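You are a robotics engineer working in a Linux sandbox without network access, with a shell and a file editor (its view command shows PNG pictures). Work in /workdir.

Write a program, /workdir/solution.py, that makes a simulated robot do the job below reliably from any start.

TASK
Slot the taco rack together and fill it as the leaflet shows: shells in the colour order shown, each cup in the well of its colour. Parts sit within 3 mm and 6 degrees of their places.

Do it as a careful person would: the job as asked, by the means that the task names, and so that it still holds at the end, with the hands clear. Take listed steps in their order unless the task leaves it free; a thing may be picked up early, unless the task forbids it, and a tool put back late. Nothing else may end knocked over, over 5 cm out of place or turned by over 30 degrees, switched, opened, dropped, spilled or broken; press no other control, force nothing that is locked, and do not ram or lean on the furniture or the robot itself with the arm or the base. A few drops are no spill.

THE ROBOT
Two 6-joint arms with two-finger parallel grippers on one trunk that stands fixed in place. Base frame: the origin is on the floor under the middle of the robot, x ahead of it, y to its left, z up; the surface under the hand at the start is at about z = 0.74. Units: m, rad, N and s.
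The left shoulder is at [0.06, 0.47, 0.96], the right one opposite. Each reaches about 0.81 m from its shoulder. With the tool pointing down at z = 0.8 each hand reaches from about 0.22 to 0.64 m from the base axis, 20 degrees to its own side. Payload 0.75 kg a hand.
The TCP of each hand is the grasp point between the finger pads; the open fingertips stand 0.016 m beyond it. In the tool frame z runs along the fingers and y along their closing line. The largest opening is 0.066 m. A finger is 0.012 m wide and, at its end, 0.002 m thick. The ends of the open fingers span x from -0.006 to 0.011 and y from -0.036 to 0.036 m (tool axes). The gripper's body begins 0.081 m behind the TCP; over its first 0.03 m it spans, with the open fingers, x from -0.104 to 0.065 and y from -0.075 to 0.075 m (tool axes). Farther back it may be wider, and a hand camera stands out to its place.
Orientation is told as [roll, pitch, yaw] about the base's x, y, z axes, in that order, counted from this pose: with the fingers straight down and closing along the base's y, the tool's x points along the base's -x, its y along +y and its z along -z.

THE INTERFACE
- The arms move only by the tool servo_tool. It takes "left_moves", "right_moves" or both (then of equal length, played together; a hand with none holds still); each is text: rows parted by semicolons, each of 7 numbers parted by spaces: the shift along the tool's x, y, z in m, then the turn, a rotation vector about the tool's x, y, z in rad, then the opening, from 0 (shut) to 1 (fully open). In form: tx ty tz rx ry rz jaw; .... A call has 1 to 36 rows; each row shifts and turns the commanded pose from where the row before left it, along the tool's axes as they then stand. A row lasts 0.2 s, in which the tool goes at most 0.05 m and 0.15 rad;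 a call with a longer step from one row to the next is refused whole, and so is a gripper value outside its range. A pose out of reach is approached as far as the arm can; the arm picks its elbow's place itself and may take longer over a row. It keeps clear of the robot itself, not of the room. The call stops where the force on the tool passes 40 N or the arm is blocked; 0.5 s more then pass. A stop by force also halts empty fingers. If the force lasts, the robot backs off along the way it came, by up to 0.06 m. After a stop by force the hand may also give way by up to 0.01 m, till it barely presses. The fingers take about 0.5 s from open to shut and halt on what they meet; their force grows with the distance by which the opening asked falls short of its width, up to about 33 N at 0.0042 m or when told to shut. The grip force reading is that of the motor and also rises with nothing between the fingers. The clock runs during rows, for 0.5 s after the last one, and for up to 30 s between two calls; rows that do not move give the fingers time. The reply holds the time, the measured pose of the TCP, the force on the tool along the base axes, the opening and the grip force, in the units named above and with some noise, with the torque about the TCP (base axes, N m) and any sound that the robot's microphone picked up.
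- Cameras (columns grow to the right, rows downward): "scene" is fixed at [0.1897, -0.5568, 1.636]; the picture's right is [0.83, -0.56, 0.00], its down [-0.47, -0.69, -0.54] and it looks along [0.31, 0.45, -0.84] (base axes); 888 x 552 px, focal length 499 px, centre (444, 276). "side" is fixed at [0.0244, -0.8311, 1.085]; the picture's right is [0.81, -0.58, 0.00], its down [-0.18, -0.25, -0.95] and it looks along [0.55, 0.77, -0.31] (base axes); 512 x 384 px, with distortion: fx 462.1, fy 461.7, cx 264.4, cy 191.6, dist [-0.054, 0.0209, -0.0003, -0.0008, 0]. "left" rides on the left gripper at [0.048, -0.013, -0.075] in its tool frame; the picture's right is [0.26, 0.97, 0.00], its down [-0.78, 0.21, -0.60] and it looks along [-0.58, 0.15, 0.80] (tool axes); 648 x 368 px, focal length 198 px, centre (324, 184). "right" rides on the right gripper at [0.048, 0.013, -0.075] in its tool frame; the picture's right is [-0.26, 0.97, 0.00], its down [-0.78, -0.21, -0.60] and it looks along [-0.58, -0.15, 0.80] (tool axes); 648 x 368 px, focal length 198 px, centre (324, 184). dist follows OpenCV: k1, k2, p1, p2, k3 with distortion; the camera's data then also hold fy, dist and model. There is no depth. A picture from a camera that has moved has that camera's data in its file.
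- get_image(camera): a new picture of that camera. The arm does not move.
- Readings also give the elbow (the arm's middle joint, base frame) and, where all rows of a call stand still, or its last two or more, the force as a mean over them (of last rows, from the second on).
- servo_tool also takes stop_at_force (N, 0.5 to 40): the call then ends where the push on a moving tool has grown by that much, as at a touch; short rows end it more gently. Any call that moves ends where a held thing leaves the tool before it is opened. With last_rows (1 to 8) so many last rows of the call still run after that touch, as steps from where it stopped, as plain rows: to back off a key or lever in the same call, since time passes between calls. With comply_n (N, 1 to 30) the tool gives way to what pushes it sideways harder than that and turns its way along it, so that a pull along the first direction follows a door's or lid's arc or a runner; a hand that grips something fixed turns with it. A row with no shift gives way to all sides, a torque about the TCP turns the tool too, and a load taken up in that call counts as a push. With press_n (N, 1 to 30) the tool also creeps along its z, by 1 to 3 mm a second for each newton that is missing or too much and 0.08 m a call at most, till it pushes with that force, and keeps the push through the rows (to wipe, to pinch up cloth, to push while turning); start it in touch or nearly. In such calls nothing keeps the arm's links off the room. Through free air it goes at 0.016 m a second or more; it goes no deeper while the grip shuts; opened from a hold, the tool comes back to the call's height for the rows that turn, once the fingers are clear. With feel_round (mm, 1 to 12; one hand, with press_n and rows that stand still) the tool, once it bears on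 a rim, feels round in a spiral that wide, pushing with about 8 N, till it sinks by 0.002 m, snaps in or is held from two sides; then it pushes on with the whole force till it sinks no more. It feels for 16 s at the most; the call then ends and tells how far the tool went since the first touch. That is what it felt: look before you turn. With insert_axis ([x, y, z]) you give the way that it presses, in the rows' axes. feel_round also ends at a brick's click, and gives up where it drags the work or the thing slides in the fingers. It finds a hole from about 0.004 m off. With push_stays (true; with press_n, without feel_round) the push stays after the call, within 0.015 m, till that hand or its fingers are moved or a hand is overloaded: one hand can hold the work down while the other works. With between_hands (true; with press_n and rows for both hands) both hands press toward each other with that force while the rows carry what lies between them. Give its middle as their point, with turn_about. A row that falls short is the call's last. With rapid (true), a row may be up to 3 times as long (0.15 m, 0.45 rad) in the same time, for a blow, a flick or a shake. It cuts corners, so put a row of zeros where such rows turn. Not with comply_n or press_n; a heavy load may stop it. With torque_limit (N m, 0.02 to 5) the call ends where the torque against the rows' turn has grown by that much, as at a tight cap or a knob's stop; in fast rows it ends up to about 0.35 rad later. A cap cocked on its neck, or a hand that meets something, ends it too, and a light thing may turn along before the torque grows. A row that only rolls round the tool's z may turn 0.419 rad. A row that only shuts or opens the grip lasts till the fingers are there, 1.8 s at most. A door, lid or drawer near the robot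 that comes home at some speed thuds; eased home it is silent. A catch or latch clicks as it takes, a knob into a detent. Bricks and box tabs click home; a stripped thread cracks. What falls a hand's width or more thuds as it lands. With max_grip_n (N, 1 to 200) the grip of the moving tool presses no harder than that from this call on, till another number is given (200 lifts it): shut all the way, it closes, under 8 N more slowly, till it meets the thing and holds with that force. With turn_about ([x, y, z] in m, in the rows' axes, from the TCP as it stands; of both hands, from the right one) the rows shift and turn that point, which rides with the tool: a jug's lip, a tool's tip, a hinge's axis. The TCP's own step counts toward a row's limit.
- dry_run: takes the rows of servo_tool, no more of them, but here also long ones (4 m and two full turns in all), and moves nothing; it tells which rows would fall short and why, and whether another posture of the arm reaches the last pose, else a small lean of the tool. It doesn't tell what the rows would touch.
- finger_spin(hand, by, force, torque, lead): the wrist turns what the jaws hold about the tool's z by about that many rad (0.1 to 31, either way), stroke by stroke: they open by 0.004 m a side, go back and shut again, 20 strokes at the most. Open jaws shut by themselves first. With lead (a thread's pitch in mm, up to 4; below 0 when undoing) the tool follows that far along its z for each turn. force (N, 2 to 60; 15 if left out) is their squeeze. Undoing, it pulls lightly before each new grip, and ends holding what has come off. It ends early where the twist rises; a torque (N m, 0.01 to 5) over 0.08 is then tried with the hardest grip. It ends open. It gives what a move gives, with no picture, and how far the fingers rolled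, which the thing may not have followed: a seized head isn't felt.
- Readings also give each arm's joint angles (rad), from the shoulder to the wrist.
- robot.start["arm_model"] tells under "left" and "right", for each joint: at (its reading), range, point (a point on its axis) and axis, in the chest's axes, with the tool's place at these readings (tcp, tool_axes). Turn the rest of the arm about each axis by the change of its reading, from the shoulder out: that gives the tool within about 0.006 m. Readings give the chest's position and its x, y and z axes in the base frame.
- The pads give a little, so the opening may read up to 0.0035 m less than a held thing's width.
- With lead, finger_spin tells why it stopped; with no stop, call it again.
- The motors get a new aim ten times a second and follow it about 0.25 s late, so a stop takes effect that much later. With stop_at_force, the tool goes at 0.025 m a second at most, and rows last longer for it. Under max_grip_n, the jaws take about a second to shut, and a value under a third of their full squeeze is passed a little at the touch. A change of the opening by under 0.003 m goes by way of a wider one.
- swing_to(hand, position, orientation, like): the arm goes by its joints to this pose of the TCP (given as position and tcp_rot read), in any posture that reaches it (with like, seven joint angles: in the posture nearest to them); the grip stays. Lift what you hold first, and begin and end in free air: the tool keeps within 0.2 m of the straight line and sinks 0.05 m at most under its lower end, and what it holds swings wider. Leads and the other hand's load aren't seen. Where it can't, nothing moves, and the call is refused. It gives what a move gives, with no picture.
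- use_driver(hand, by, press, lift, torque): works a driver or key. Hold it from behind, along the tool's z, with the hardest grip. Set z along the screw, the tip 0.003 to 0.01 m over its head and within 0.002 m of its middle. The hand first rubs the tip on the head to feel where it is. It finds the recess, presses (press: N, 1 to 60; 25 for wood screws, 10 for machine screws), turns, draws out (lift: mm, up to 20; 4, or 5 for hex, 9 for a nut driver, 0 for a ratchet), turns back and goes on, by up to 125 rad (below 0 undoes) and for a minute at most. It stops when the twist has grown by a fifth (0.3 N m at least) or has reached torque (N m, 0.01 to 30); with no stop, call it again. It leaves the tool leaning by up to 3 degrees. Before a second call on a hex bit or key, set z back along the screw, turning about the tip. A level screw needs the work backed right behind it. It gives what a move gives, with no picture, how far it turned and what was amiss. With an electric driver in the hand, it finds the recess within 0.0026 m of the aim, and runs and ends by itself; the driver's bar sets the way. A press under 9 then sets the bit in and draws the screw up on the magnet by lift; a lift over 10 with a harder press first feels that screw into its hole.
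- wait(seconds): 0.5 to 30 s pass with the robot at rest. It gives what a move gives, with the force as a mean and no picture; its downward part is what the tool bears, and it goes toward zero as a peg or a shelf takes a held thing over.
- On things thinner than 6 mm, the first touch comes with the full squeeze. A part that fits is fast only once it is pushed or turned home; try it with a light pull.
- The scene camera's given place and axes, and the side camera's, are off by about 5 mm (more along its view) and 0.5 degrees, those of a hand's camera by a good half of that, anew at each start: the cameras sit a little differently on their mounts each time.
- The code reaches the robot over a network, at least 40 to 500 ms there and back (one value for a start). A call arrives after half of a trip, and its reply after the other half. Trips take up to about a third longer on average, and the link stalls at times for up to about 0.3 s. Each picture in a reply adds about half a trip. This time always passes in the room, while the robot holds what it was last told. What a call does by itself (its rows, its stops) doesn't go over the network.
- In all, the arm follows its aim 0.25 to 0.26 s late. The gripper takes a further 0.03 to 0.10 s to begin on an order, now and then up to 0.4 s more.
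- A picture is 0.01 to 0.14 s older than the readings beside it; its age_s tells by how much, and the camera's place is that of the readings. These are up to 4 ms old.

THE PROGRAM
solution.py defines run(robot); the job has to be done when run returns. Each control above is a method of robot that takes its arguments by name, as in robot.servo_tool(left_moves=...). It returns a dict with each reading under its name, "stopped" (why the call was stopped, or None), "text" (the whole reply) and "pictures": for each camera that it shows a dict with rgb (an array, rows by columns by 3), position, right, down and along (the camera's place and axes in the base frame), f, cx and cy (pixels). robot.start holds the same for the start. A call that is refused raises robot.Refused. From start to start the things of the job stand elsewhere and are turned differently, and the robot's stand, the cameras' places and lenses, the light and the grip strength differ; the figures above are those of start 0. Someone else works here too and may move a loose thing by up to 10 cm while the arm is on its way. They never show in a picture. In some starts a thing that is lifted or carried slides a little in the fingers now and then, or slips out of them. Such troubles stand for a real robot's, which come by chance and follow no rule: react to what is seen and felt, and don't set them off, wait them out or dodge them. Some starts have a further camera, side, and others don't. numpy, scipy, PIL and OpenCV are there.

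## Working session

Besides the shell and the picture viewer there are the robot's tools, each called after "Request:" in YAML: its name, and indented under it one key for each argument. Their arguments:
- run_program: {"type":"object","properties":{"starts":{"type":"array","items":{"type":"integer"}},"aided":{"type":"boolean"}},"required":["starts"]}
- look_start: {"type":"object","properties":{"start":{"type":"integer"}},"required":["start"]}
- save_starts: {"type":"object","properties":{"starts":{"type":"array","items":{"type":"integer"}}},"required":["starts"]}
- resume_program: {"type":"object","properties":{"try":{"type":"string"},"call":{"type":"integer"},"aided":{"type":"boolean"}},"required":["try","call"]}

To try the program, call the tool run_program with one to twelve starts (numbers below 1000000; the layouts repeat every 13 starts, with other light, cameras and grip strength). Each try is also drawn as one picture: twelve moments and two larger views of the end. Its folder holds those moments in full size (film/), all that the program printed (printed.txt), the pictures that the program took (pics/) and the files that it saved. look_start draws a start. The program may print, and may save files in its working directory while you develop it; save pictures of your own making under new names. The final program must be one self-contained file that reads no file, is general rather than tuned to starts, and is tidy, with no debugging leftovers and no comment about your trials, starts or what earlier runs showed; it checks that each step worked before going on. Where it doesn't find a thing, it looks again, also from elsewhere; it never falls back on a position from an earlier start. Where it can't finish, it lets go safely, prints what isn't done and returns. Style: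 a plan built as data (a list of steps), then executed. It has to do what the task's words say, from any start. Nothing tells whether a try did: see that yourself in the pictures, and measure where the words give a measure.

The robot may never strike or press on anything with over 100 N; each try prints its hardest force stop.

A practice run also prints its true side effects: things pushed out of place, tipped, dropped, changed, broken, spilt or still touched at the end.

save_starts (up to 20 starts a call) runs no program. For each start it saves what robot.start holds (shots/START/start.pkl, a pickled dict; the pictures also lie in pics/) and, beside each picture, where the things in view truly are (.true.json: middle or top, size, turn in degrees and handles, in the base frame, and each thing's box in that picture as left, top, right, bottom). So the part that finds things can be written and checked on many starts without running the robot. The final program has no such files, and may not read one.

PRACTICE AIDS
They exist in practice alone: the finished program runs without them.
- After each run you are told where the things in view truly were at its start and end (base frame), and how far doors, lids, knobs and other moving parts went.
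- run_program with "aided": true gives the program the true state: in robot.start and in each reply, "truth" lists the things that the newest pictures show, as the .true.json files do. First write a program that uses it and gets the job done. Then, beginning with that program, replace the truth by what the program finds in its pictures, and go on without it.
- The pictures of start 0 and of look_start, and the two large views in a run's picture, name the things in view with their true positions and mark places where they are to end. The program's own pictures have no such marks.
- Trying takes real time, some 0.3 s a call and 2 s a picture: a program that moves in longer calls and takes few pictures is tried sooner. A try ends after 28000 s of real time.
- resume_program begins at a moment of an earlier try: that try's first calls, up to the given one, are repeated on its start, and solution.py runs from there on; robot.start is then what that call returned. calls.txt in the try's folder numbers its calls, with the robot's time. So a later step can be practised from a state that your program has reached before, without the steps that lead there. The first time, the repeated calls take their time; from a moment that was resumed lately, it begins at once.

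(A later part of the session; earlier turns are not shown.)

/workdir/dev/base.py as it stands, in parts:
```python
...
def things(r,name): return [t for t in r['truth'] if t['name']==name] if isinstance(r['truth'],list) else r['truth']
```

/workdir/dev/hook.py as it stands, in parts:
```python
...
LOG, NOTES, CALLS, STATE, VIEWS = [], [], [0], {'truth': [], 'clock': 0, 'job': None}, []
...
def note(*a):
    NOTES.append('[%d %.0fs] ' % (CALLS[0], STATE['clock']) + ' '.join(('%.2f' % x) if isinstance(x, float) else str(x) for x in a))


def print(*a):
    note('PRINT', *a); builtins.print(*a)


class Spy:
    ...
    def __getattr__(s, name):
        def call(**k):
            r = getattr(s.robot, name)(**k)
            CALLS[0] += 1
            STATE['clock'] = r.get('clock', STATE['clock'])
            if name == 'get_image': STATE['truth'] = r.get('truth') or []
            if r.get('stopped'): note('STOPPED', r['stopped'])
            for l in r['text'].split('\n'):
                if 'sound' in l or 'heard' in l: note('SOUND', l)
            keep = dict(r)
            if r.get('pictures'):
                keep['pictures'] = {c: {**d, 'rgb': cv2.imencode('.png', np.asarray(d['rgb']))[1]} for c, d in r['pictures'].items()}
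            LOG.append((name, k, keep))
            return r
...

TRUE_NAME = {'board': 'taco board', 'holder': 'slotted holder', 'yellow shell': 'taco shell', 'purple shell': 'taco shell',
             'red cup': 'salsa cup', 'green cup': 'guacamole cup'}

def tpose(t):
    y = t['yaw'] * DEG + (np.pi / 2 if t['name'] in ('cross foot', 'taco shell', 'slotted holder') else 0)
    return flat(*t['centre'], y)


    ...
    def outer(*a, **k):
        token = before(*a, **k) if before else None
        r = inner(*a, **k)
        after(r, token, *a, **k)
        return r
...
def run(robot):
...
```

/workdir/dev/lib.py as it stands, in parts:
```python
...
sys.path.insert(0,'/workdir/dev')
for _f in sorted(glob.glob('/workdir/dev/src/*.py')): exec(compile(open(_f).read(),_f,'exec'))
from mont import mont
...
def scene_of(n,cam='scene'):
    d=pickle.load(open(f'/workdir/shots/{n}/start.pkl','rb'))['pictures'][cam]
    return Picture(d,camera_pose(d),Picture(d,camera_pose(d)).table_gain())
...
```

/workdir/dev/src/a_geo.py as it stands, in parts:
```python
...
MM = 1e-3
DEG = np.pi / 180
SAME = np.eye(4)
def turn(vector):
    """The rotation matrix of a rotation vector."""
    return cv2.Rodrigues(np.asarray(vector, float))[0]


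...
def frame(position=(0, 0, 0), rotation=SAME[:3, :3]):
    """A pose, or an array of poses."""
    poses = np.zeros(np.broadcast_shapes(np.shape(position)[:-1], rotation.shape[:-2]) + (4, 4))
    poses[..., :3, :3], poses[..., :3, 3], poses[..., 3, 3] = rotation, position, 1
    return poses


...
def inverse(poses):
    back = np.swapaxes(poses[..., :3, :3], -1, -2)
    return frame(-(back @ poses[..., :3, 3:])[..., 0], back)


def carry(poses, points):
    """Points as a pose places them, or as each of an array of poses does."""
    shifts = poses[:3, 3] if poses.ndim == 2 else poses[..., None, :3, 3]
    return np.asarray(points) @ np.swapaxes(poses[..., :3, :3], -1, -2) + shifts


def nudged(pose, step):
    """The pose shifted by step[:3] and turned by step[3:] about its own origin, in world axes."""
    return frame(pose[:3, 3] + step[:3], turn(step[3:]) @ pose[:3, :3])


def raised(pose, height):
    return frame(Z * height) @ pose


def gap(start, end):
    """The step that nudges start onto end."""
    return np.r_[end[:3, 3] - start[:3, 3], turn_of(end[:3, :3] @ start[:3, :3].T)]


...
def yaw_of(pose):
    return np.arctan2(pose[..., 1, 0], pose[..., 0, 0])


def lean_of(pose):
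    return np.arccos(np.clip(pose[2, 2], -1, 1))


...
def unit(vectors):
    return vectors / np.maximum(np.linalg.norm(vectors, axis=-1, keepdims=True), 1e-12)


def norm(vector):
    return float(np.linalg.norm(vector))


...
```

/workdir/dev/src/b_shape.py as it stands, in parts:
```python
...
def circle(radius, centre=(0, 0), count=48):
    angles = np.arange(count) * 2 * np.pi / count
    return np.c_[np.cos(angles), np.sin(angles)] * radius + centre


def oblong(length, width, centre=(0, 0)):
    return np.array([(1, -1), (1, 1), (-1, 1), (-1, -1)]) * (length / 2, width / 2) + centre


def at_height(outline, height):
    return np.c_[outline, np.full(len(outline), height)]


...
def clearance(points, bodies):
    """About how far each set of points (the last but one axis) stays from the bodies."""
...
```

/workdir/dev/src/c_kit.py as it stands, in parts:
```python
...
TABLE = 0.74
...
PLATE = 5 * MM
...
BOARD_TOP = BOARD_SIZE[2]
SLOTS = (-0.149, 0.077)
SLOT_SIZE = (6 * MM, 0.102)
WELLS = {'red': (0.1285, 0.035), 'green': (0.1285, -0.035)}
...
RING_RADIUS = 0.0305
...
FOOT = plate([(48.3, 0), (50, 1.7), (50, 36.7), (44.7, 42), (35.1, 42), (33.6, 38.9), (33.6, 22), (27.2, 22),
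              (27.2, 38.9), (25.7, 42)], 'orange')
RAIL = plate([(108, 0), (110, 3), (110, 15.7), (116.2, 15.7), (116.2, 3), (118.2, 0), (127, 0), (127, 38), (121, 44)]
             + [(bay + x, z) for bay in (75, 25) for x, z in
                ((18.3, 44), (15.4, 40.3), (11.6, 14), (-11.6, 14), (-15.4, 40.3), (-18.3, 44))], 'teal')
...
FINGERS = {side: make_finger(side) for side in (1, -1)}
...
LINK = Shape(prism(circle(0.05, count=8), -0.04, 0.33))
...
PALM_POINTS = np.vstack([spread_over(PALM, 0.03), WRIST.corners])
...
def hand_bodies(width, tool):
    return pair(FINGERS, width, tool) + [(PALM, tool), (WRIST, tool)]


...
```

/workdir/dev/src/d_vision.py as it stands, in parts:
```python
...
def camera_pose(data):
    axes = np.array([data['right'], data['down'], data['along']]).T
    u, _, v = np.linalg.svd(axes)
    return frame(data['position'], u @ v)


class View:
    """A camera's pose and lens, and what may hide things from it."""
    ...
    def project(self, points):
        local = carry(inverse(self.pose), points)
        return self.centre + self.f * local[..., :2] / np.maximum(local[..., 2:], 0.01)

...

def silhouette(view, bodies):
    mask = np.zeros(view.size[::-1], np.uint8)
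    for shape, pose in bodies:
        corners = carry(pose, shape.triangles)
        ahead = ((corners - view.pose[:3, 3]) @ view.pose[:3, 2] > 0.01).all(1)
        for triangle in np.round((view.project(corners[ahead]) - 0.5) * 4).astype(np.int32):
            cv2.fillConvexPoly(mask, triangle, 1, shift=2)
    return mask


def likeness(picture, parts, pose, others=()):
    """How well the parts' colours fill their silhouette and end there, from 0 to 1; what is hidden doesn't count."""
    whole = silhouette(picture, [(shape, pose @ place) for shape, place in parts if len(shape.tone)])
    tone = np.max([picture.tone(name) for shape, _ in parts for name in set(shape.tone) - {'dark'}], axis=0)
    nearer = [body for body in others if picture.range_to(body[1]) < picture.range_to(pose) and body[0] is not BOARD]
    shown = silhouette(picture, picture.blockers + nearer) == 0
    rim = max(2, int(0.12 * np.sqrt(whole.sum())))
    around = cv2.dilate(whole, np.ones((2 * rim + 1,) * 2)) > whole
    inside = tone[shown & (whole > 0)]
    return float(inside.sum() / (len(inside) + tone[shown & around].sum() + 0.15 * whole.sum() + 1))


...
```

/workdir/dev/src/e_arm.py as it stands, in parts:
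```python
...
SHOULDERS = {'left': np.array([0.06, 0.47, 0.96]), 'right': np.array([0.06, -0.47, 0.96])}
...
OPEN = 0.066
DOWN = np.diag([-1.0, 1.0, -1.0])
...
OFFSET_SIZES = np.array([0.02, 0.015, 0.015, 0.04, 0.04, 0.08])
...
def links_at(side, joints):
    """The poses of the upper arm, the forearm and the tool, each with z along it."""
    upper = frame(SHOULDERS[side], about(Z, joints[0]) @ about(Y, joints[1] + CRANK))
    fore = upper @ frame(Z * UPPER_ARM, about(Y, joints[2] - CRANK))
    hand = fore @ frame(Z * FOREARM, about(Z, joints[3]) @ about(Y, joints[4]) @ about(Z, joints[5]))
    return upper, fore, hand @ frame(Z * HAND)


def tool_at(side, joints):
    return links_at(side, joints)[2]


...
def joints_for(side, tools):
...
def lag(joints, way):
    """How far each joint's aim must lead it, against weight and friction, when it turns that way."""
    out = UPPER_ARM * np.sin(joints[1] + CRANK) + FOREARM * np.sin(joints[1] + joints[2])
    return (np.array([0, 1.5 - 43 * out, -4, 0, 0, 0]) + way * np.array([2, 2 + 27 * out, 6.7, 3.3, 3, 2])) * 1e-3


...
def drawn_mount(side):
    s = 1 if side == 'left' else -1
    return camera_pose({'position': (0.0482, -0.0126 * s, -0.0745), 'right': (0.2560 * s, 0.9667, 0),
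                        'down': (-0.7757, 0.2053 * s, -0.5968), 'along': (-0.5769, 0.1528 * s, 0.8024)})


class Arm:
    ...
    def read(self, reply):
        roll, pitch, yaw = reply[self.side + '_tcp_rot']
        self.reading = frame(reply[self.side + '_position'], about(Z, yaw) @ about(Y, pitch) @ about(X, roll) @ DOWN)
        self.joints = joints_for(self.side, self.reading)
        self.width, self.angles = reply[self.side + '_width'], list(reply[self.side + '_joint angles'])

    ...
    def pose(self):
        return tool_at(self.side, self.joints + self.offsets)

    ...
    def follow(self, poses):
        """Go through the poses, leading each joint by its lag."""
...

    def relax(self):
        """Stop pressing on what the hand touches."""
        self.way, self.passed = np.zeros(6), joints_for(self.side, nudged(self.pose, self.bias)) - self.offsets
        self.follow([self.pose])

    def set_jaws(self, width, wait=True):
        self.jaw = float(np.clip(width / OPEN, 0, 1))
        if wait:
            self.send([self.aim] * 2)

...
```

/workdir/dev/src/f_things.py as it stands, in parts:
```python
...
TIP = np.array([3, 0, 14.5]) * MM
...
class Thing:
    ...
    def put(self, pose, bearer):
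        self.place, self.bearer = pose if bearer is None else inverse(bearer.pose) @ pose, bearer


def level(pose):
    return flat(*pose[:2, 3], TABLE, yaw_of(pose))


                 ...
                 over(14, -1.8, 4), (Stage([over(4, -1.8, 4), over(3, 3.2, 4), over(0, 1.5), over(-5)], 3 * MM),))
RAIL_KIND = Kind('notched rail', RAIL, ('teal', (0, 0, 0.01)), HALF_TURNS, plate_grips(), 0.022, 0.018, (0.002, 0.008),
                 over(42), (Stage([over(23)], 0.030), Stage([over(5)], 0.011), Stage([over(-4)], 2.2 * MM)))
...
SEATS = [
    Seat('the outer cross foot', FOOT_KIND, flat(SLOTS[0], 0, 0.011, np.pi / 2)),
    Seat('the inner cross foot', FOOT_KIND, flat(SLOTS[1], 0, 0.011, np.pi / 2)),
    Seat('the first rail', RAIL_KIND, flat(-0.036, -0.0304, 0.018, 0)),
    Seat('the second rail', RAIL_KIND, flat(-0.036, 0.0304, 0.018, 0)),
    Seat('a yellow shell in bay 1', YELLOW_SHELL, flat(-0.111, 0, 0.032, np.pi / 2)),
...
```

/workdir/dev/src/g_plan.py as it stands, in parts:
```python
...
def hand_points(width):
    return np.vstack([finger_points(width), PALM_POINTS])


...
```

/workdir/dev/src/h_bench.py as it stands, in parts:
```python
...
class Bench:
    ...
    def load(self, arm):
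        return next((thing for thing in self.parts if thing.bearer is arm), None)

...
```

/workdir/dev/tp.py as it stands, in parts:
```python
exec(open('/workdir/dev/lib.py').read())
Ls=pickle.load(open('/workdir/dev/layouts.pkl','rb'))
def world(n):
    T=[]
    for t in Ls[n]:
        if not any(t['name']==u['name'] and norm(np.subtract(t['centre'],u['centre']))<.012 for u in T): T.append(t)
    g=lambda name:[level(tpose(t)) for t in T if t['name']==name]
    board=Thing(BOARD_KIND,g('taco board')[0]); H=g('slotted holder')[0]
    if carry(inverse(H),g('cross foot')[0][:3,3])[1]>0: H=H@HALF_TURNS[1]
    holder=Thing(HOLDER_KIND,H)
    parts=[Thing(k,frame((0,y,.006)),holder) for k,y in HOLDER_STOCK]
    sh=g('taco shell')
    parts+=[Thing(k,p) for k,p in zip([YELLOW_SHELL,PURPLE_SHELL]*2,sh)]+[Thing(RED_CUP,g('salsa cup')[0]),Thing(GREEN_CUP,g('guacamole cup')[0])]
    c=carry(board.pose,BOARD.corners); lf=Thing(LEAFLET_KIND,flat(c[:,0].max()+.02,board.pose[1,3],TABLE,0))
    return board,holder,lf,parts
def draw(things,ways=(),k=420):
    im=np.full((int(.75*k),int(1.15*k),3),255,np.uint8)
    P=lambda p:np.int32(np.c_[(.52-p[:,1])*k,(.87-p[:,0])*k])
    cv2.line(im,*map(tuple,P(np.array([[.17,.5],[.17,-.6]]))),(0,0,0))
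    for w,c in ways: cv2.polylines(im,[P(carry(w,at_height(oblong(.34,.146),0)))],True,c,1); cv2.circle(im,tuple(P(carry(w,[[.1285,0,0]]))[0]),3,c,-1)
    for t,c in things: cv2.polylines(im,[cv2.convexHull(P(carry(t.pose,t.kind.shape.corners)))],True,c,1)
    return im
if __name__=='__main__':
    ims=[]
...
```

```bash
cd /workdir/dev && cat > mock.py <<'E'
"""kinematic stand-in for the robot: catches coding and planning errors only"""
import sys,glob,os
_n='__mock__'
src=''.join(open(f).read() for f in sorted(glob.glob('/workdir/dev/src/*.py')))+open('/workdir/dev/hook.py').read()
open('/tmp/mock_sol.py','w').write(src); exec(compile(src,'/tmp/mock_sol.py','exec'))
REPLAY=True
Ls=pickle.load(open('/workdir/dev/layouts.pkl','rb'))
_t=open('/workdir/dev/tp.py').read(); exec(_t[_t.index('def world'):_t.index('def draw')].replace('level(tpose(t))','level(tpose(t))'))
COL={'board':(150,95,60),'holder':(200,170,120),'leaflet':(235,232,225),'cross foot':(235,100,30),'notched rail':(30,150,150),'yellow shell':(235,175,40),'purple shell':(80,55,100),'red cup':(205,50,45),'green cup':(90,160,60)}
class Mock:
    class Refused(Exception): pass
    def __init__(s,n):
        s.st=pickle.load(open(f'/workdir/shots/{n}/start.pkl','rb')); b,h,l,p=world(n%13); s.board=b; s.things=[b,h,l]+p
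        for t in p: t.put(t.pose,None)
        s.rng=np.random.default_rng(n); s.clock=0; s.np=0; s.worst={}
        s.a={}
        for side in SHOULDERS:
            a=type('A',(),{})(); a.side=side; a.cmd=frame(np.add(s.st[side+'_position'],(0,0,.007)),DOWN); a.w=OPEN; a.off=s.rng.normal(0,.7,6)*OFFSET_SIZES; a.load=None; s.a[side]=a; s.move(a)
        s.start=s.reply(); s.start['pictures']={c:s.st['pictures'][c] for c in('scene','left','right')}
    def move(s,a):
        q=joints_for(a.side,a.cmd); q=q-lag(q,0)+s.rng.normal(0,4e-4,6); a.pose=tool_at(a.side,q+a.off); t=a.load
        if t is s.board: t.put(level(a.pose@a.rel),None)
        elif t:
            loc=inverse(s.board.pose)@t.pose; floor=0
            for seat in SEATS:
                if seat.kind is t.kind and norm(loc[:2,3]-seat.place[:2,3])<.01: floor=seat.place[2,3]
            if t.pose[2,3]<TABLE+floor: a.pose=raised(a.pose,TABLE+floor-t.pose[2,3]); q=joints_for(a.side,a.pose)-a.off
        a.q=q
    def reply(s):
        r={'stopped':None,'text':'','clock':s.clock}
        for side,a in s.a.items():
            T=tool_at(side,a.q); r.update({side+'_position':T[:3,3],side+'_tcp_rot':Rotation.from_matrix(T[:3,:3]@DOWN).as_euler('xyz'),side+'_width':a.w,side+'_joint angles':[0]*7})
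        return r
    def servo_tool(s,**k):
        for side,a in s.a.items():
            rows=[np.array(r.split(),float) for r in k.get(side+'_moves','').split(';') if r]; assert len(rows)<=36
            for r in rows:
                assert norm(r[:3])<=.05 and norm(r[3:6])<=.15
                a.cmd=a.cmd@frame(r[:3],turn(r[3:6])); s.clock+=.2; s.move(a)
                if r[6]==0 and not a.load and a.w>0:
                    tip=carry(a.pose,TIP)[None]; t=min(s.things[:1]+s.things[3:],key=lambda t:float(clearance(tip,[t.body])))
                    a.w=0
                    if clearance(tip,[t.body])<.002:
                        a.load=t
                        if t is s.board: a.w=.02; a.rel=inverse(a.pose)@t.pose
                        else:
                            a.w=np.mean(t.kind.widths) if t.kind.widths[0]>0 else .001; rel=inverse(t.pose)@a.pose
                            tw,g=min(itertools.product(t.kind.twins,range(len(t.kind.grips.cost))),key=lambda o:norm(gap(rel,o[0]@t.kind.grips.tool[o[1]])*(5,5,5,1,1,1)))
                            t.place,t.bearer=inverse(tw@t.kind.grips.held[g])@nudged(SAME,s.rng.normal(0,1,6)*(.001,0,.001,0,.02,0)),a
                elif r[6]>0:
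                    if a.load: a.load.put(a.load.pose,None); a.load=None
                    a.w=r[6]*OPEN
                pts=carry(a.pose,PALM_POINTS)
                for t in s.things:
                    c=float(clearance(pts,[t.body]))
                    if c<.004 and t is not a.load: note('MOCK palm hit',side,t.kind.name,c*1e3)
                o=[b for b in s.a.values() if b is not a][0]
                if clearance(carry(a.pose,hand_points(a.w)),s.armbodies(o))<.005: note('MOCK arms hit')
        s.clock+=.8; return s.reply()
    def armbodies(s,a):
        u,f,T=links_at(a.side,a.q+a.off); return [(LINK,u),(LINK,f)]+hand_bodies(a.w,T)
    def swing_to(s,hand,position,orientation,like):
        a=s.a[hand]; a.cmd=frame(position,Rotation.from_euler('xyz',orientation).as_matrix()@DOWN); s.move(a); return s.reply()
    def get_image(s,camera):
        d=dict(s.st['pictures'][camera]); s.np+=1
        cam=camera_pose(d)@nudged(SAME,np.array([.004,-.005,.008,.008,-.007,.005])) if camera=='scene' else s.a[camera].pose@drawn_mount(camera)
        H,W=d['rgb'].shape[:2]; k=2; v=View(cam,d['f']*k,np.array([d['cx'],d['cy']])*k,np.array([W,H])*k)
        im=np.empty((H*k,W*k,3),np.uint8); im[:]=(204,170,117); Zb=np.full((H*k,W*k),9.,np.float32); inv=inverse(cam)
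        def fill(tris,cols):
            loc=carry(inv,tris.reshape(-1,3)).reshape(-1,3,3); px=v.project(tris.reshape(-1,3)).reshape(-1,3,2)
            for l,p,c in zip(loc,px,cols):
                if l[:,2].min()<.012: continue
                lo=np.maximum(np.floor(p.min(0)),0).astype(int); hi=np.minimum(np.ceil(p.max(0)),v.size).astype(int)
                if (hi<=lo).any(): continue
                x,y=np.meshgrid(np.arange(lo[0],hi[0],dtype=np.float32)+.5,np.arange(lo[1],hi[1],dtype=np.float32)+.5,sparse=True)
                A=(p[1,0]-p[0,0])*(p[2,1]-p[0,1])-(p[2,0]-p[0,0])*(p[1,1]-p[0,1])
                if abs(A)<1e-6: continue
                b=[((p[i-2,0]-x)*(p[i-1,1]-y)-(p[i-1,0]-x)*(p[i-2,1]-y))/A for i in range(3)]
                z=1/np.maximum(b[0]/l[0,2]+b[1]/l[1,2]+b[2]/l[2,2],1e-3); zb=Zb[lo[1]:hi[1],lo[0]:hi[0]]
                m=(b[0]>=0)&(b[1]>=0)&(b[2]>=0)&(z<zb); zb[m]=z[m]; im[lo[1]:hi[1],lo[0]:hi[0]][m]=c
        def body(sh,pose,col):
            t=carry(pose,sh.triangles.reshape(-1,3)).reshape(-1,3,3); n=np.repeat(sh.normals,sh.fans,0)@pose[:3,:3].T
            sg=np.sign((np.cross(t[:,1]-t[:,0],t[:,2]-t[:,0])*n).sum(1))
            if sh in(FOOT,RAIL):
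                t,n=[],[]
                o=sh.outline2
                for q in o: t.append(q)
                t=carry(pose,np.array(t).reshape(-1,3)).reshape(-1,3,3); n=unit(np.cross(t[:,1]-t[:,0],t[:,2]-t[:,0])); n*=-np.sign((n*(t[:,0]-cam[:3,3])).sum(1))[:,None]
            f=(n*(t[:,0]-cam[:3,3])).sum(1)<0
            fill(t[f],np.outer(.72+.28*n[f]@unit(np.array([-.3,.35,1])),col))
        for t in s.things: body(*t.body,COL[t.kind.name])
        for o,c,z in [(oblong(*SLOT_SIZE,(x,0)),(50,30,20),1e-4) for x in SLOTS]+[(circle(RING_RADIUS,c),COL[n+' cup'],1e-4) for n,c in WELLS.items()]:
            P=carry(s.board.pose,at_height(o,BOARD_TOP+z)); fill(np.array([P[[0,i,i+1]] for i in range(1,len(P)-1)]),[c]*99)
        for a in s.a.values():
            for sh,p in s.armbodies(a):
                if a.side!=camera or sh in FINGERS.values(): body(sh,p,(60,60,60))
        d['rgb']=cv2.resize(im,(W,H),interpolation=cv2.INTER_AREA); s.clock+=.3
        truth=[dict(name=TRUE_NAME.get(t.kind.name,t.kind.name),centre=carry(t.pose,t.kind.middle),tilt=round(lean_of(t.pose)/DEG),yaw=yaw_of(t.pose)/DEG-(90 if t.kind.name in('cross foot','holder') or 'shell' in t.kind.name else 0)) for t in s.things]
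        cv2.imwrite(f'/tmp/mock_{camera}.png',d['rgb'][...,::-1])
        return {'stopped':None,'text':'','pictures':{camera:d},'truth':truth}
from scipy.spatial import Delaunay
for sh in(FOOT,RAIL):
    n0=sh.fans[0]; o=np.vstack([sh.triangles[0,:2],sh.triangles[:n0,2]])[:,[0,2]]; T=o[Delaunay(o).simplices]
    T=[t for t in T if cv2.pointPolygonTest(np.float32(o*1e3),tuple(map(float,t.mean(0)*1e3)),False)>0]
    sh.outline2=[np.insert(t,1,y,1) for t in T for y in(-PLATE/2,PLATE/2)]+list(sh.triangles[2*n0:])
find_mount=lambda side,*a:(drawn_mount(side),1.)
if __name__=='__main__':
    for n in map(int,sys.argv[1:]):
        NOTES.clear(); CALLS[0]=0; LOG.clear(); VIEWS.clear(); m=Mock(n); builtins.print('== mock',n); run(m); builtins.print('pictures',m.np)
        open(f'/tmp/mock_{n}.txt','w').write('\n'.join(NOTES)+'\n')
E
cd /workdir; export OMP_NUM_THREADS=1 OPENBLAS_NUM_THREADS=1; timeout 550 python dev/mock.py 10; cut -c1-200 /tmp/mock_10.txt | tail -50
```

```text
== mock 10
calibrate on the board: the board is not where it was
calibrate on the board: the board is not where it was
calibrate on the board: the board is not where it was
calibrate on the board: the board is not where it was
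calibrate on the board: the board is not where it was
Not done: calibrate on the board; bring the board within reach; set in the outer cross foot; set in the inner cross foot; set in the first rail; set in the second rail; set in a yellow shell in bay 1; set in a yellow shell in bay 3; set in a purple shell in bay 2; set in a purple shell in bay 4; set in the red cup; set in the green cup; take the hands away
[166 387s] wall 76 cpu 76
pictures 71
[54 121s]   fit l board merit 0.93 sup 1.00 273 [ 0.2 -0.2 -0.2][ 0. -0.  0.] T[-2  3  0] y0 t0
[56 126s]   fit l board merit 0.91 sup 0.97 301 [-0.1  0.1 -0. ][0. 0. 0.] T[-4  5  0] y0 t0
[56 126s] offsets [-4.  -7.  -9.3  7.7 -7.   8.1] [ 0. -0. -0.  0.  0.  0.] [0.2 0.3 0.2 0.2 0.1]
[64 144s]   fit r board merit 0.90 sup 1.00 286 [-10.   -7.7  -4.2][ 5.1  1.4 -4.6] T[ 4 -3 -4] y-4 t0
[66 151s]   fit r board merit 0.89 sup 0.96 331 [-1.8  0.5 -1.1][-0.1  0.3  0. ] T[ 0 -2 -1] y-0 t0
[68 157s]   fit r board merit 0.92 sup 0.99 374 [ 0.1 -0.1 -0.1][-0.  0. -0.] T[0 1 0] y-0 t0
[70 162s]   fit r board merit 0.04 sup 0.25 45 [5.8 0.6 0.8][-0.6  0.4  1.2] T[-1  6  1] y1 t0
[70 162s]   cand board 
[70 162s] PRINT calibrate on the board: the board is not where it was
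[73 170s]   cand board 0.90 [54 -7] T[24 -5  0] y-0 t0 | 0.50 [52 -8] T[ 27 -29   0] y9 t0 | 0.35 [58 -7] T[19 35  0] y-14 t0
[80 182s]   fit l board merit 0.92 sup 0.99 340 [ 6.  23.7 -0.1][-0. -0. -0.] T[0 0 0] y-0 t0
[82 187s]   fit l board merit 0.89 sup 0.96 330 [ 1.   2.2 -1.4][0.5 0.5 0.4] T[ 0 -3 -1] y-0 t0
[84 193s]   fit l board merit 0.91 sup 0.99 213 [-0.1 -0.2 -0. ][-0.   0.1 -0. ] T[0 1 0] y-0 t0
[86 196s]   fit l board merit 0.93 sup 1.00 273 [ 0.1 -0.2 -0.2][ 0. -0.  0.] T[-2  3  0] y0 t0
[88 201s]   fit l board merit 0.90 sup 0.95 295 [-0.1  0.  -0.1][ 0.  0. -0.] T[-4  5  0] y0 t0
[88 201s] offsets [-4.  -7.  -9.2  7.6 -7.1  7.9] [-0.  0. -0.  0. -0. -0.] [0.2 0.3 0.2 0.2 0. ]
[96 219s]   fit r board merit 0.90 sup 1.00 286 [-10.   -7.7  -4.2][ 5.1  1.4 -4.6] T[ 4 -3 -4] y-4 t0
[98 226s]   fit r board merit 0.89 sup 0.96 332 [-1.8  0.5 -1.2][-0.2  0.4  0. ] T[ 0 -2 -1] y-0 t0
[100 232s]   fit r board merit 0.92 sup 0.99 374 [ 0.1 -0.1 -0.1][-0.  0. -0.] T[0 1 0] y-0 t0
[102 237s]   fit r board merit 0.04 sup 0.25 45 [5.8 0.6 0.8][-0.6  0.4  1.2] T[-1  6  1] y1 t0
[102 237s]   cand board 
[102 237s] PRINT calibrate on the board: the board is not where it was
[105 245s]   cand board 0.90 [54 -7] T[24 -5  0] y-0 t0 | 0.50 [52 -8] T[ 27 -29   0] y9 t0 | 0.35 [58 -7] T[19 34  0] y-13 t0
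[112 257s]   fit l board merit 0.92 sup 0.99 341 [ 6.  23.7 -0.1][-0. -0. -0.] T[0 0 0] y-0 t0
[114 262s]   fit l board merit 0.89 sup 0.96 330 [ 0.9  2.2 -1.5][0.6 0.5 0.4] T[ 0 -3 -2] y-0 t0
[116 268s]   fit l board merit 0.91 sup 0.99 211 [-0.1 -0.3  0.1][-0.   0.1 -0. ] T[0 1 0] y-0 t0
[118 271s]   fit l board merit 0.93 sup 1.00 275 [ 0.1 -0.2 -0.2][ 0. -0.  0.] T[-2  3  0] y0 t0
[120 276s]   fit l board merit 0.91 sup 0.97 299 [-0.1  0.  -0.1][ 0.  0. -0.] T[-4  5  0] y0 t0
[120 276s] offsets [-4.  -6.9 -9.3  7.7 -7.   7.9] [ 0.  0. -0. -0. -0.  0.] [0.2 0.3 0.3 0.2 0.1]
[128 294s]   fit r board merit 0.90 sup 1.00 285 [-10.   -7.6  -4.2][ 5.1  1.4 -4.6] T[ 4 -3 -4] y-4 t0
[130 301s]   fit r board merit 0.89 sup 0.96 332 [-1.6 -0.2 -1.8][-0.2  0.4 -0. ] T[ 1 -1 -2] y-0 t0
[132 307s]   fit r board merit 0.92 sup 0.99 373 [ 0.1 -0.1 -0.3][-0.  0. -0.] T[0 0 0] y-0 t0
[134 312s]   fit r board merit 0.04 sup 0.25 45 [5.8 0.6 0.8][-0.6  0.4  1.2] T[-1  6  1] y1 t0
[134 312s]   cand board 
[134 312s] PRINT calibrate on the board: the board is not where it was
[137 320s]   cand board 0.90 [54 -7] T[24 -5  0] y-0 t0 | 0.46 [52 -8] T[ 27 -35   0] y11 t0 | 0.35 [58 -7] T[19 35  0] y-14 t0
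[144 332s]   fit l board merit 0.93 sup 1.00 342 [ 5.9 23.7 -0.1][-0.  0. -0.] T[0 0 0] y-0 t0
[146 337s]   fit l board merit 0.89 sup 0.96 328 [ 0.6  2.  -2. ][0.6 0.5 0.3] T[ 0 -3 -2] y-0 t0
[148 343s]   fit l board merit 0.91 sup 0.99 213 [-0.3 -0.2 -0.1][-0.   0.1 -0. ] T[0 0 0] y-0 t0
[150 346s]   fit l board merit 0.93 sup 1.00 273 [ 0.1 -0.2 -0.2][ 0. -0.  0.] T[-2  3  0] y0 t0
[152 351s]   fit l board merit 0.90 sup 0.96 297 [-0.1 -0.  -0.2][-0. -0. -0.] T[-4  5  0] y0 t0
[152 351s] offsets [-4.  -6.9 -9.3  7.7 -7.   7.9] [-0.  0.  0. -0.  0.  0.] [0.1 0.3 0.2 0.2 0.2]
[160 369s]   fit r board merit 0.90 sup 1.00 285 [-10.   -7.7  -4.2][ 5.1  1.4 -4.6] T[ 4 -3 -4] y-4 t0
[162 376s]   fit r board merit 0.89 sup 0.96 333 [-1.4 -0.3 -1.6][-0.2  0.3 -0. ] T[ 1 -1 -2] y-0 t0
[164 382s]   fit r board merit 0.92 sup 0.99 372 [ 0.  -0.2 -0.2][-0.  0. -0.] T[0 0 0] y-0 t0
[166 387s]   fit r board merit 0.04 sup 0.25 45 [5.8 0.6 0.8][-0.6  0.4  1.2] T[-1  6  1] y1 t0
[166 387s]   cand board 
[166 387s] PRINT calibrate on the board: the board is not where it was
[166 387s] PRINT Not done: calibrate on the board; bring the board within reach; set in the outer cross foot; set in the inner cross foot; set in the first rail; set in the second rail; set in a yello
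[166 387s] wall 76 cpu 76
```

View /tmp/mock_right.png

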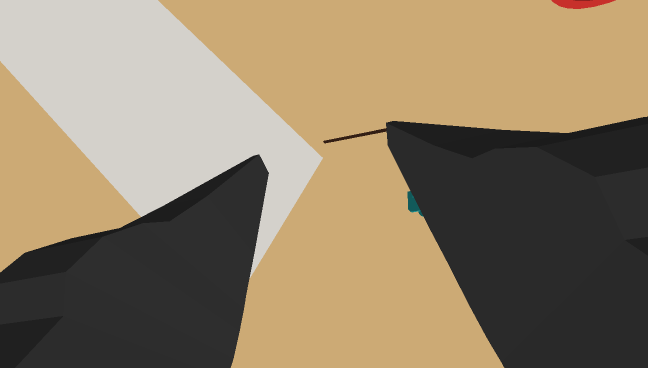

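```bash
cd /workdir/dev && python - <<'E'
p='src/d_vision.py'; s=open(p).read()
a=s.index('def silhouette('); b=s.index('def likeness(')
s=s[:a]+'''def clipped(polygon, near=0.015):
    """What is left of a polygon, in a camera's frame, ahead of that camera."""
    kept = []
    for a, b in zip(polygon, np.roll(polygon, -1, 0)):
        if a[2] > near:
            kept.append(a)
        if (a[2] > near) != (b[2] > near):
            kept.append(a + (b - a) * (near - a[2]) / (b[2] - a[2]))
    return np.array(kept)


def silhouette(view, bodies):
    mask = np.zeros(view.size[::-1], np.uint8)
    for shape, pose in bodies:
        triangles = carry(inverse(view.pose) @ pose, shape.triangles)
        ahead = (triangles[..., 2] > 0.015).sum(1)
        for polygon in [*triangles[ahead == 3], *map(clipped, triangles[ahead % 3 > 0])]:
            pixels = view.centre + view.f * polygon[:, :2] / polygon[:, 2:]
            cv2.fillConvexPoly(mask, np.round((pixels - 0.5) * 4).astype(np.int32), 1, shift=2)
    return mask


'''+s[b:]
open(p,'w').write(s)
p='mock.py'; s=open(p).read()
s=s.replace("""            for l,p,c in zip(loc,px,cols):
                if l[:,2].min()<.012: continue
""","""            L=[]
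            for l,c in zip(loc,cols):
                if l[:,2].min()>.015: L.append((l,c))
                elif l[:,2].max()>.015: q=clipped(l); L+=[(q[[0,i,i+1]],c) for i in range(1,len(q)-1)]
            for l,c in L:
                p=v.centre+v.f*l[:,:2]/l[:,2:]
""")
open(p,'w').write(s)
E
cd /workdir; export OMP_NUM_THREADS=1 OPENBLAS_NUM_THREADS=1; timeout 550 python dev/mock.py 10; cut -c1-200 /tmp/mock_10.txt | sed -n '22,90p'
```

```text
== mock 10
set in the outer cross foot: the cross foot does not sit well
set in the outer cross foot: the cross foot does not sit well
set in the outer cross foot: the cross foot does not sit well
set in the outer cross foot: the cross foot does not sit well
set in the outer cross foot: the cross foot does not sit well
Not done: set in the outer cross foot; set in the inner cross foot; set in the first rail; set in the second rail; set in a yellow shell in bay 1; set in a yellow shell in bay 3; set in a purple shell in bay 2; set in a purple shell in bay 4; set in the red cup; set in the green cup; take the hands away
[211 377s] wall 105 cpu 105
pictures 83
[40 90s] offsets [-15.3  -7.   -9.1   7.7  -7.    7.7] [  -5.4   -0.4  -10.4  -31.8    8.5 -103.9] [0.3 0.3 0.2 0.3 0.1 0.2 0.2 0.1 0.2 0.4]
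[42 95s] STEP bring the board within reach
[44 97s]   cand holder 0.64 [43 26] T[0 0 0] y0 t0 | 0.38 [39 23] T[-51   0   0] y-0 t0 | 0.37 [48 28] T[50  0  0] y-0 t0
[44 97s]   cand leaflet 0.93 [65 -5] T[0 0 0] y0 t0 | 0.60 [65  0] T[ 1 51  0] y-0 t0 | 0.57 [ 65 -10] T[  1 -56   0] y-0 t0
[44 97s]   cand yellow shell 0.85 [ 35 -39] T[0 0 0] y-0 t0 | 0.81 [ 59 -43] T[-1  0  0] y-0 t0 | 0.51 [ 35 -42] T[-31   0   0] y-3 t0 | 0.40 [ 58 -40] T[31  0  0] y-0 t0 | 0.31 [ 62 -43] T[ -5 -32   
[44 97s]   cand purple shell 0.83 [ 68 -31] T[1 0 0] y0 t0 | 0.47 [ 66 -31] T[-28   5   0] y16 t0 | 0.35 [ 72 -32] T[-34  -6   0] y-28 t0 | 0.23 [ 69 -28] T[ -8 -31   0] y1 t0
[44 97s]   cand red cup 0.65 [39 -1] T[0 0 0] y0 t0
[44 97s]   cand green cup 0.41 [ 50 -19] T[ 54 154   0] y-0 t0
[47 105s]   cand purple shell 0.81 [ 35 -20] T[0 0 0] y0 t0 | 0.47 [ 65 -31] T[-29   5   0] y16 t0
[47 105s]   cand green cup 0.76 [ 45 -34] T[0 0 0] y0 t0
[47 105s] haul (22.0, array([38.5,  2. ]), -22, 'right', (0.04, np.float64(1.2741556778080376)), 14, ['red cup'])
[47 105s] pick red cup right cost 0.00 grip 1 [39.5 -0.7]
[49 109s]   fit r red cup merit 0.80 sup 0.75 73 [ 0.7  0.3 -0.3][ 0.  -0.   0.3] T[0 0 0] y0 t0
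[51 112s]   fit r red cup merit 0.81 sup 0.77 111 [-0.1 -0.1 -0.2][ 0.  -0.1  0.1] T[0 0 0] y0 t0
[53 116s]   settle r 2 [-0.1 -0.1 -2. ][-0.1  0.1 -0.1] bias [3.4 2.  9.3][ 0.7 -0.7  0. ]
[55 120s]   shut 52.50 [ 0.4 -1.5  0.2][-0.3 -0.1  0.1]
[57 122s]   meas red cup 1 sup 0.78 d [ 0.1 -0.6 -0.1][ 0.9 -0.1  0. ]  T[0 0 0] y0 t3 B T[0 0 0] y-0 t0
[57 122s] put down red cup [29.  -9.5]
[59 127s] let go
[64 136s]   fit r board merit 0.92 sup 1.00 311 [-0.1  0.  -0.1][-0.  0.  0.] T[0 0 0] y0 t0
[66 138s]   fit r board merit 0.92 sup 1.00 309 [-0.  -0.   0.1][ 0.  0. -0.] T[0 0 0] y-0 t0
[67 141s]   settle r 1 [-0.3  0.8  0.3][0.1 0.1 0.2] bias [3.4 2.  9.3][ 0.7 -0.7  0. ]
[69 144s]   shut 20.00 [-1.3  0.1 -0.4][0.  0.2 0.2]
[71 147s]   fit r board merit 0.91 sup 1.00 292 [1.2 0.4 0. ][-0.   0.1 -0.2] T[0 0 0] y-0 t0
[73 150s]   fit r board merit 0.91 sup 1.00 292 [ 0.9  0.9 -0. ][-0.   0.  -0.2] T[0 0 0] y-0 t0
[75 153s]   fit r board merit 0.91 sup 1.00 289 [ 0.6  1.1 -0. ][-0.   0.  -0.2] T[0 0 0] y-0 t0
[80 159s]   fit r board merit 0.93 sup 1.00 337 [ 3.6  2.5 -0.1][-0. -0.  0.] T[0 0 0] y-0 t0
[80 159s] haul None
[80 159s] STEP set in the outer cross foot
[80 159s] pick cross foot left cost 0.00 grip 3 [45.5 21.1]
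[82 163s]   fit l holder merit 0.66 sup 0.77 442 [ 0.2  0.  -0.2][ 0.1  0.1 -0. ] T[0 0 0] y0 t0
[84 165s]   fit l holder merit 0.58 sup 0.66 388 [ 0.  -0.1 -0.1][ 0.  0. -0.] T[0 0 0] y-0 t0
[84 165s]   meas cross foot 1 sup 0.94 d [0. 0. 0.][ 0. -0.  0.]  T[0 0 0] y-0 t0 B T[0 0 0] y-0 t0
[86 170s]   settle l 2 [-0.5  1.  -1.9][0.2 0.2 0. ] bias [ 2.  -2.5  6.5][-0.5 -0.6 -0. ]
[88 173s]   shut 5.00 [-0.9  1.5 -2.1][0.2 0.2 0.1]
[90 175s]   meas cross foot 1 sup 0.98 d [-0.5  0.1  1.6][0.  0.3 0.1]  T[0 0 0] y0 t2 B T[0 0 0] y-0 t0
[93 189s] watch True range 0.25 [16.  14.8 12.9]
[95 189s]   meas cross foot 2 sup 0.99 d [-0.1 -0.1  0.4][-0.1  0.   0. ] seat [ 0.3 -2.9 28.4][-4.1  0.1 -0.1] T[0 0 0] y0 t4 B T[0 0 0] y-0 t0
[97 194s]   settle l 2 [ 0.3  0.1 -0. ][ 0. -0. -0.] bias [ 1.8 -3.5  7.3][-0.7 -0.6 -0.1]
[99 194s]   meas cross foot 2 sup 0.99 d [ 0.   0.  -0.1][-0.  0.  0.] seat [-0.2 -1.5 13.9][-4.  0.  0.] T[0 0 0] y0 t4 B T[0 0 0] y-0 t0
[99 194s] lower
[102 198s]   meas cross foot 2 sup 0.97 d [ 0.2 -0.1 -0.1][-0.1 -0.1 -0.1] seat [ 0.7 -1.2 -0.1][-0.1 -0.  -0.3] T[0 0 0] y-0 t0 B T[0 0 0] y-0 t0
[102 198s] lowered True
[102 198s] let go
[107 204s]   meas cross foot 2 sup 1.00 d [0.8 0.  0.2][ 0.   0.1 -0.1] seat [4.1 2.5 7.3][ 0.8 -0.4 -0.5] T[0 0 0] y-0 t1 B T[0 0 0] y-0 t0
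[107 204s] PRINT set in the outer cross foot: the cross foot does not sit well
[108 205s] pick cross foot left cost 0.00 grip 3 [25.2  7.7]
[111 215s]   fit l board merit 0.92 sup 0.99 556 [ 0. -0.  0.][ 0. -0. -0.] T[0 0 0] y-0 t0
[113 217s]   fit l board merit 0.92 sup 0.99 494 [-0.   0.   0.1][ 0.  -0.1  0. ] T[0 0 0] y-0 t0
[113 217s]   meas cross foot 1 sup 0.96 d [-0.  0.  0.][ 0. -0.  0.] seat [4.1 2.5 7.4][ 0.8 -0.4 -0.4] T[0 0 0] y-0 t1 B T[0 0 0] y-0 t0
[114 220s]   settle l 1 [ 0.6 -0.4  0.1][-0.  -0.1  0. ] bias [ 1.8 -3.5  7.3][-0.7 -0.6 -0.1]
[116 223s]   shut 5.00 [0.6 0.2 0.2][ 0.  -0.1  0.1]
[118 225s]   meas cross foot 1 sup 0.96 d [-1.4  0.   1. ][-0.1 -0.1  0. ] seat [ 7.  10.  62.9][ 2.4 -1.5 -0.5] T[0 0 0] y0 t3 B T[0 0 0] y-0 t0
[120 235s] watch True range 0.25 [15.8 15.  12. ]
[122 235s]   meas cross foot 2 sup 0.98 d [-0.1 -0.   0.2][0. 0. 0.] seat [-0.  -1.5 29.1][-3.9  0.1 -0. ] T[0 0 0] y0 t4 B T[0 0 0] y-0 t0
[123 238s]   settle l 1 [ 0.2  0.5 -0.6][0.1 0.  0.1] bias [ 1.8 -3.5  7.3][-0.7 -0.6 -0.1]
[125 238s]   meas cross foot 2 sup 0.99 d [ 0.   0.  -0.1][-0.  0.  0.] seat [-0.6 -1.8 13.3][-4.1  0.1  0.1] T[0 0 0] y0 t4 B T[0 0 0] y-0 t0
[125 238s] lower
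[128 242s]   meas cross foot 2 sup 0.98 d [ 0.  -0.1  0. ][-0.1 -0.  -0. ] seat [ 1.1 -1.2  0. ][-0.   0.  -0.2] T[0 0 0] y0 t0 B T[0 0 0] y-0 t0
[128 242s] lowered True
[128 242s] let go
[133 247s]   meas cross foot 2 sup 1.00 d [ 0.7 -0.2  0.3][-0.  -0.  -0.1] seat [4.5 2.1 7.4][ 0.8 -0.4 -0.4] T[0 0 0] y-0 t1 B T[0 0 0] y-0 t0
[133 247s] PRINT set in the outer cross foot: the cross foot does not sit well
[134 249s] pick cross foot left cost 0.00 grip 3 [25.2  7.6]
[137 259s]   fit l board merit 0.92 sup 0.99 552 [ 0. -0.  0.][ 0. -0. -0.] T[0 0 0] y-0 t0
[139 261s]   fit l board merit 0.92 sup 0.99 493 [-0.   0.   0.1][ 0.  -0.1  0. ] T[0 0 0] y-0 t0
[139 261s]   meas cross foot 1 sup 0.96 d [-0.  0.  0.][ 0. -0.  0.] seat [4.4 2.1 7.5][ 0.8 -0.4 -0.4] T[0 0 0] y-0 t1 B T[0 0 0] y-0 t0
[140 263s]   settle l 1 [ 0.9 -0.5  0.2][-0.  -0.1 -0. ] bias [ 1.8 -3.5  7.3][-0.7 -0.6 -0.1]
[142 267s]   shut 5.00 [0.2 0.  0.1][ 0.  -0.   0.1]
```

```bash
cd /workdir/dev && python - <<'E'
p='src/e_arm.py'; s=open(p).read()
a=s.index('    def relax(self)'); b=s.index('    def set_jaws(')
s=s[:a]+'''    def relax(self):
        """Stop pushing sideways on what the hand touches, and press down on it only lightly."""
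        pose = raised(self.pose, -1.5 * MM)
        self.passed = joints_for(self.side, nudged(pose, self.bias)) - self.offsets
        self.follow([pose])

'''+s[b:]
open(p,'w').write(s)
p='mock.py'; s=open(p).read()
s=s.replace("q=q-lag(q,0)+s.rng.normal(0,4e-4,6);","q=np.clip(getattr(a,'q',q),q-lag(q,1),q-lag(q,-1))+s.rng.normal(0,2e-4,6);")
open(p,'w').write(s)
E
cd /workdir; export OMP_NUM_THREADS=1 OPENBLAS_NUM_THREADS=1; (timeout 570 python dev/mock.py 10 > /tmp/m10.out 2>&1 &  timeout 570 python dev/mock.py 3 > /tmp/m3.out 2>&1; wait); cat /tmp/m10.out /tmp/m3.out; grep -h "MOCK\|haul\|pick\|put down\|watch" /tmp/mock_10.txt /tmp/mock_3.txt | cut -c1-160
```

```text
== mock 10
set in the red cup: no arm could take a red cup to its place
set in the red cup: no arm could take a red cup to its place
set in the red cup: no arm could take a red cup to its place
set in the red cup: no arm could take a red cup to its place
set in the red cup: no arm could take a red cup to its place
Not done: set in the red cup; set in the green cup; take the hands away
[379 631s] wall 170 cpu 169
pictures 147
== mock 3
The taco rack is built and filled.
[385 691s] wall 176 cpu 175
pictures 160
[47 105s] haul (22.0, array([38.5,  2. ]), -22, 'right', (0.04, np.float64(1.2741556778080376)), 14, ['red cup'])
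[47 105s] pick red cup right cost 0.00 grip 1 [39.5 -0.7]
[56 120s] put down red cup [29.  -9.5]
[79 157s] haul None
[79 157s] pick cross foot left cost 0.00 grip 3 [45.5 21.1]
[91 185s] watch True range 0.25 [16.2 14.9 11.6]
[104 197s] pick cross foot left cost 5.81 grip 6 [43.9 24.2]
[117 231s] watch True range 0.21 [13.9 12.  10. ]
[130 242s] pick notched rail left cost 0.00 grip 3 [42.3 27.4]
[142 269s] watch True range 0.27 [ 23.6 -10.9   7.5]
[161 285s] pick notched rail left cost 0.04 grip 3 [40.7 30.5]
[172 306s] watch True range 0.30 [ 21.3 -16.4  13.1]
[191 322s] pick yellow shell right cost 0.00 grip 48 [ 59.  -42.9]
[205 366s] watch True range 0.26 [-7.2 19.1 15.8]
[221 380s] pick yellow shell right cost 0.13 grip 48 [ 34.9 -39.1]
[232 405s] watch True range 0.30 [-12.4  23.9  13.9]
[248 419s] pick purple shell right cost 1.23 grip 3 [ 34.8 -19.8]
[261 458s] watch True range 0.25 [22.1 -2.3 12.1]
[277 471s] pick purple shell right cost 1.83 grip 51 [ 68.5 -30.7]
[289 501s] watch True range 0.21 [17.4  6.3 10.6]
[305 514s] pick red cup right cost 0.00 grip 1 [29.  -9.5]
[314 530s] put down red cup [29.  -9.5]
[319 539s] haul None
[320 541s] pick red cup right cost 0.00 grip 1 [29.  -9.5]
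[329 553s] put down red cup [29.  -9.5]
[334 562s] haul None
[335 564s] pick red cup right cost 0.00 grip 1 [29.  -9.5]
[344 576s] put down red cup [29.  -9.5]
[349 585s] haul None
[350 587s] pick red cup right cost 0.00 grip 1 [29.  -9.5]
[359 599s] put down red cup [29.  -9.5]
[364 608s] haul None
[365 610s] pick red cup right cost 0.00 grip 1 [29.  -9.5]
[374 622s] put down red cup [29.  -9.5]
[379 631s] haul None
[46 99s] haul (41.4, array([33.5, -0.5]), -99, 'right', (0.04, np.float64(1.0)), 14, ['red cup', 'green cup'])
[46 99s] pick red cup right cost 0.22 grip 2 [41.6  0.5]
[55 114s] put down red cup [ 39.  -29.5]
[60 126s] pick green cup right cost 0.29 grip 1 [ 36.3 -12.1]
[69 141s] put down green cup [ 29. -27.]
[92 180s] haul None
[92 180s] pick cross foot left cost 0.00 grip 3 [53.5 22.2]
[103 204s] watch True range 0.25 [-18.6 -12.4  10.7]
[116 216s] pick cross foot left cost 1.07 grip 5 [54.9 18.9]
[128 250s] watch True range 0.21 [ 10.7 -15.4   9. ]
[141 262s] pick notched rail left cost 0.00 grip 3 [52.  25.3]
[153 295s] watch True range 0.30 [ 21.4 -16.3  13. ]
[172 311s] pick notched rail left cost 0.00 grip 3 [50.5 28.5]
[184 341s] watch True range 0.25 [ 16.2 -15.2  11.2]
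[203 356s] pick yellow shell right cost 0.00 grip 3 [ 53.5 -29.1]
[212 371s] put down yellow shell [46.5 -2. ]
[218 391s] pick yellow shell left cost 0.25 grip 51 [46.4 -2. ]
[230 429s] watch True range 0.25 [  8.4 -20.6  12. ]
[246 442s] pick yellow shell right cost 7.12 grip 25 [ 79.  -42.6]
[259 482s] watch True range 0.30 [-9.2 25.3 13.9]
[275 495s] pick purple shell right cost 2.43 grip 0 [ 42.8 -40.3]
[287 528s] watch True range 0.25 [  8.9 -20.4  12. ]
[303 541s] pick purple shell right cost 2.92 grip 81 [ 73.4 -28.6]
[316 575s] watch True range 0.34 [-8.9 30.3 12. ]
[332 589s] pick red cup right cost 0.00 grip 1 [ 39.  -29.5]
[344 621s] watch True range 0.25 [-1.8 22.2 11. ]
[357 632s] pick green cup right cost 0.30 grip 1 [ 29. -27.]
[369 664s] watch True range 0.25 [21.9  3.7 11. ]
```

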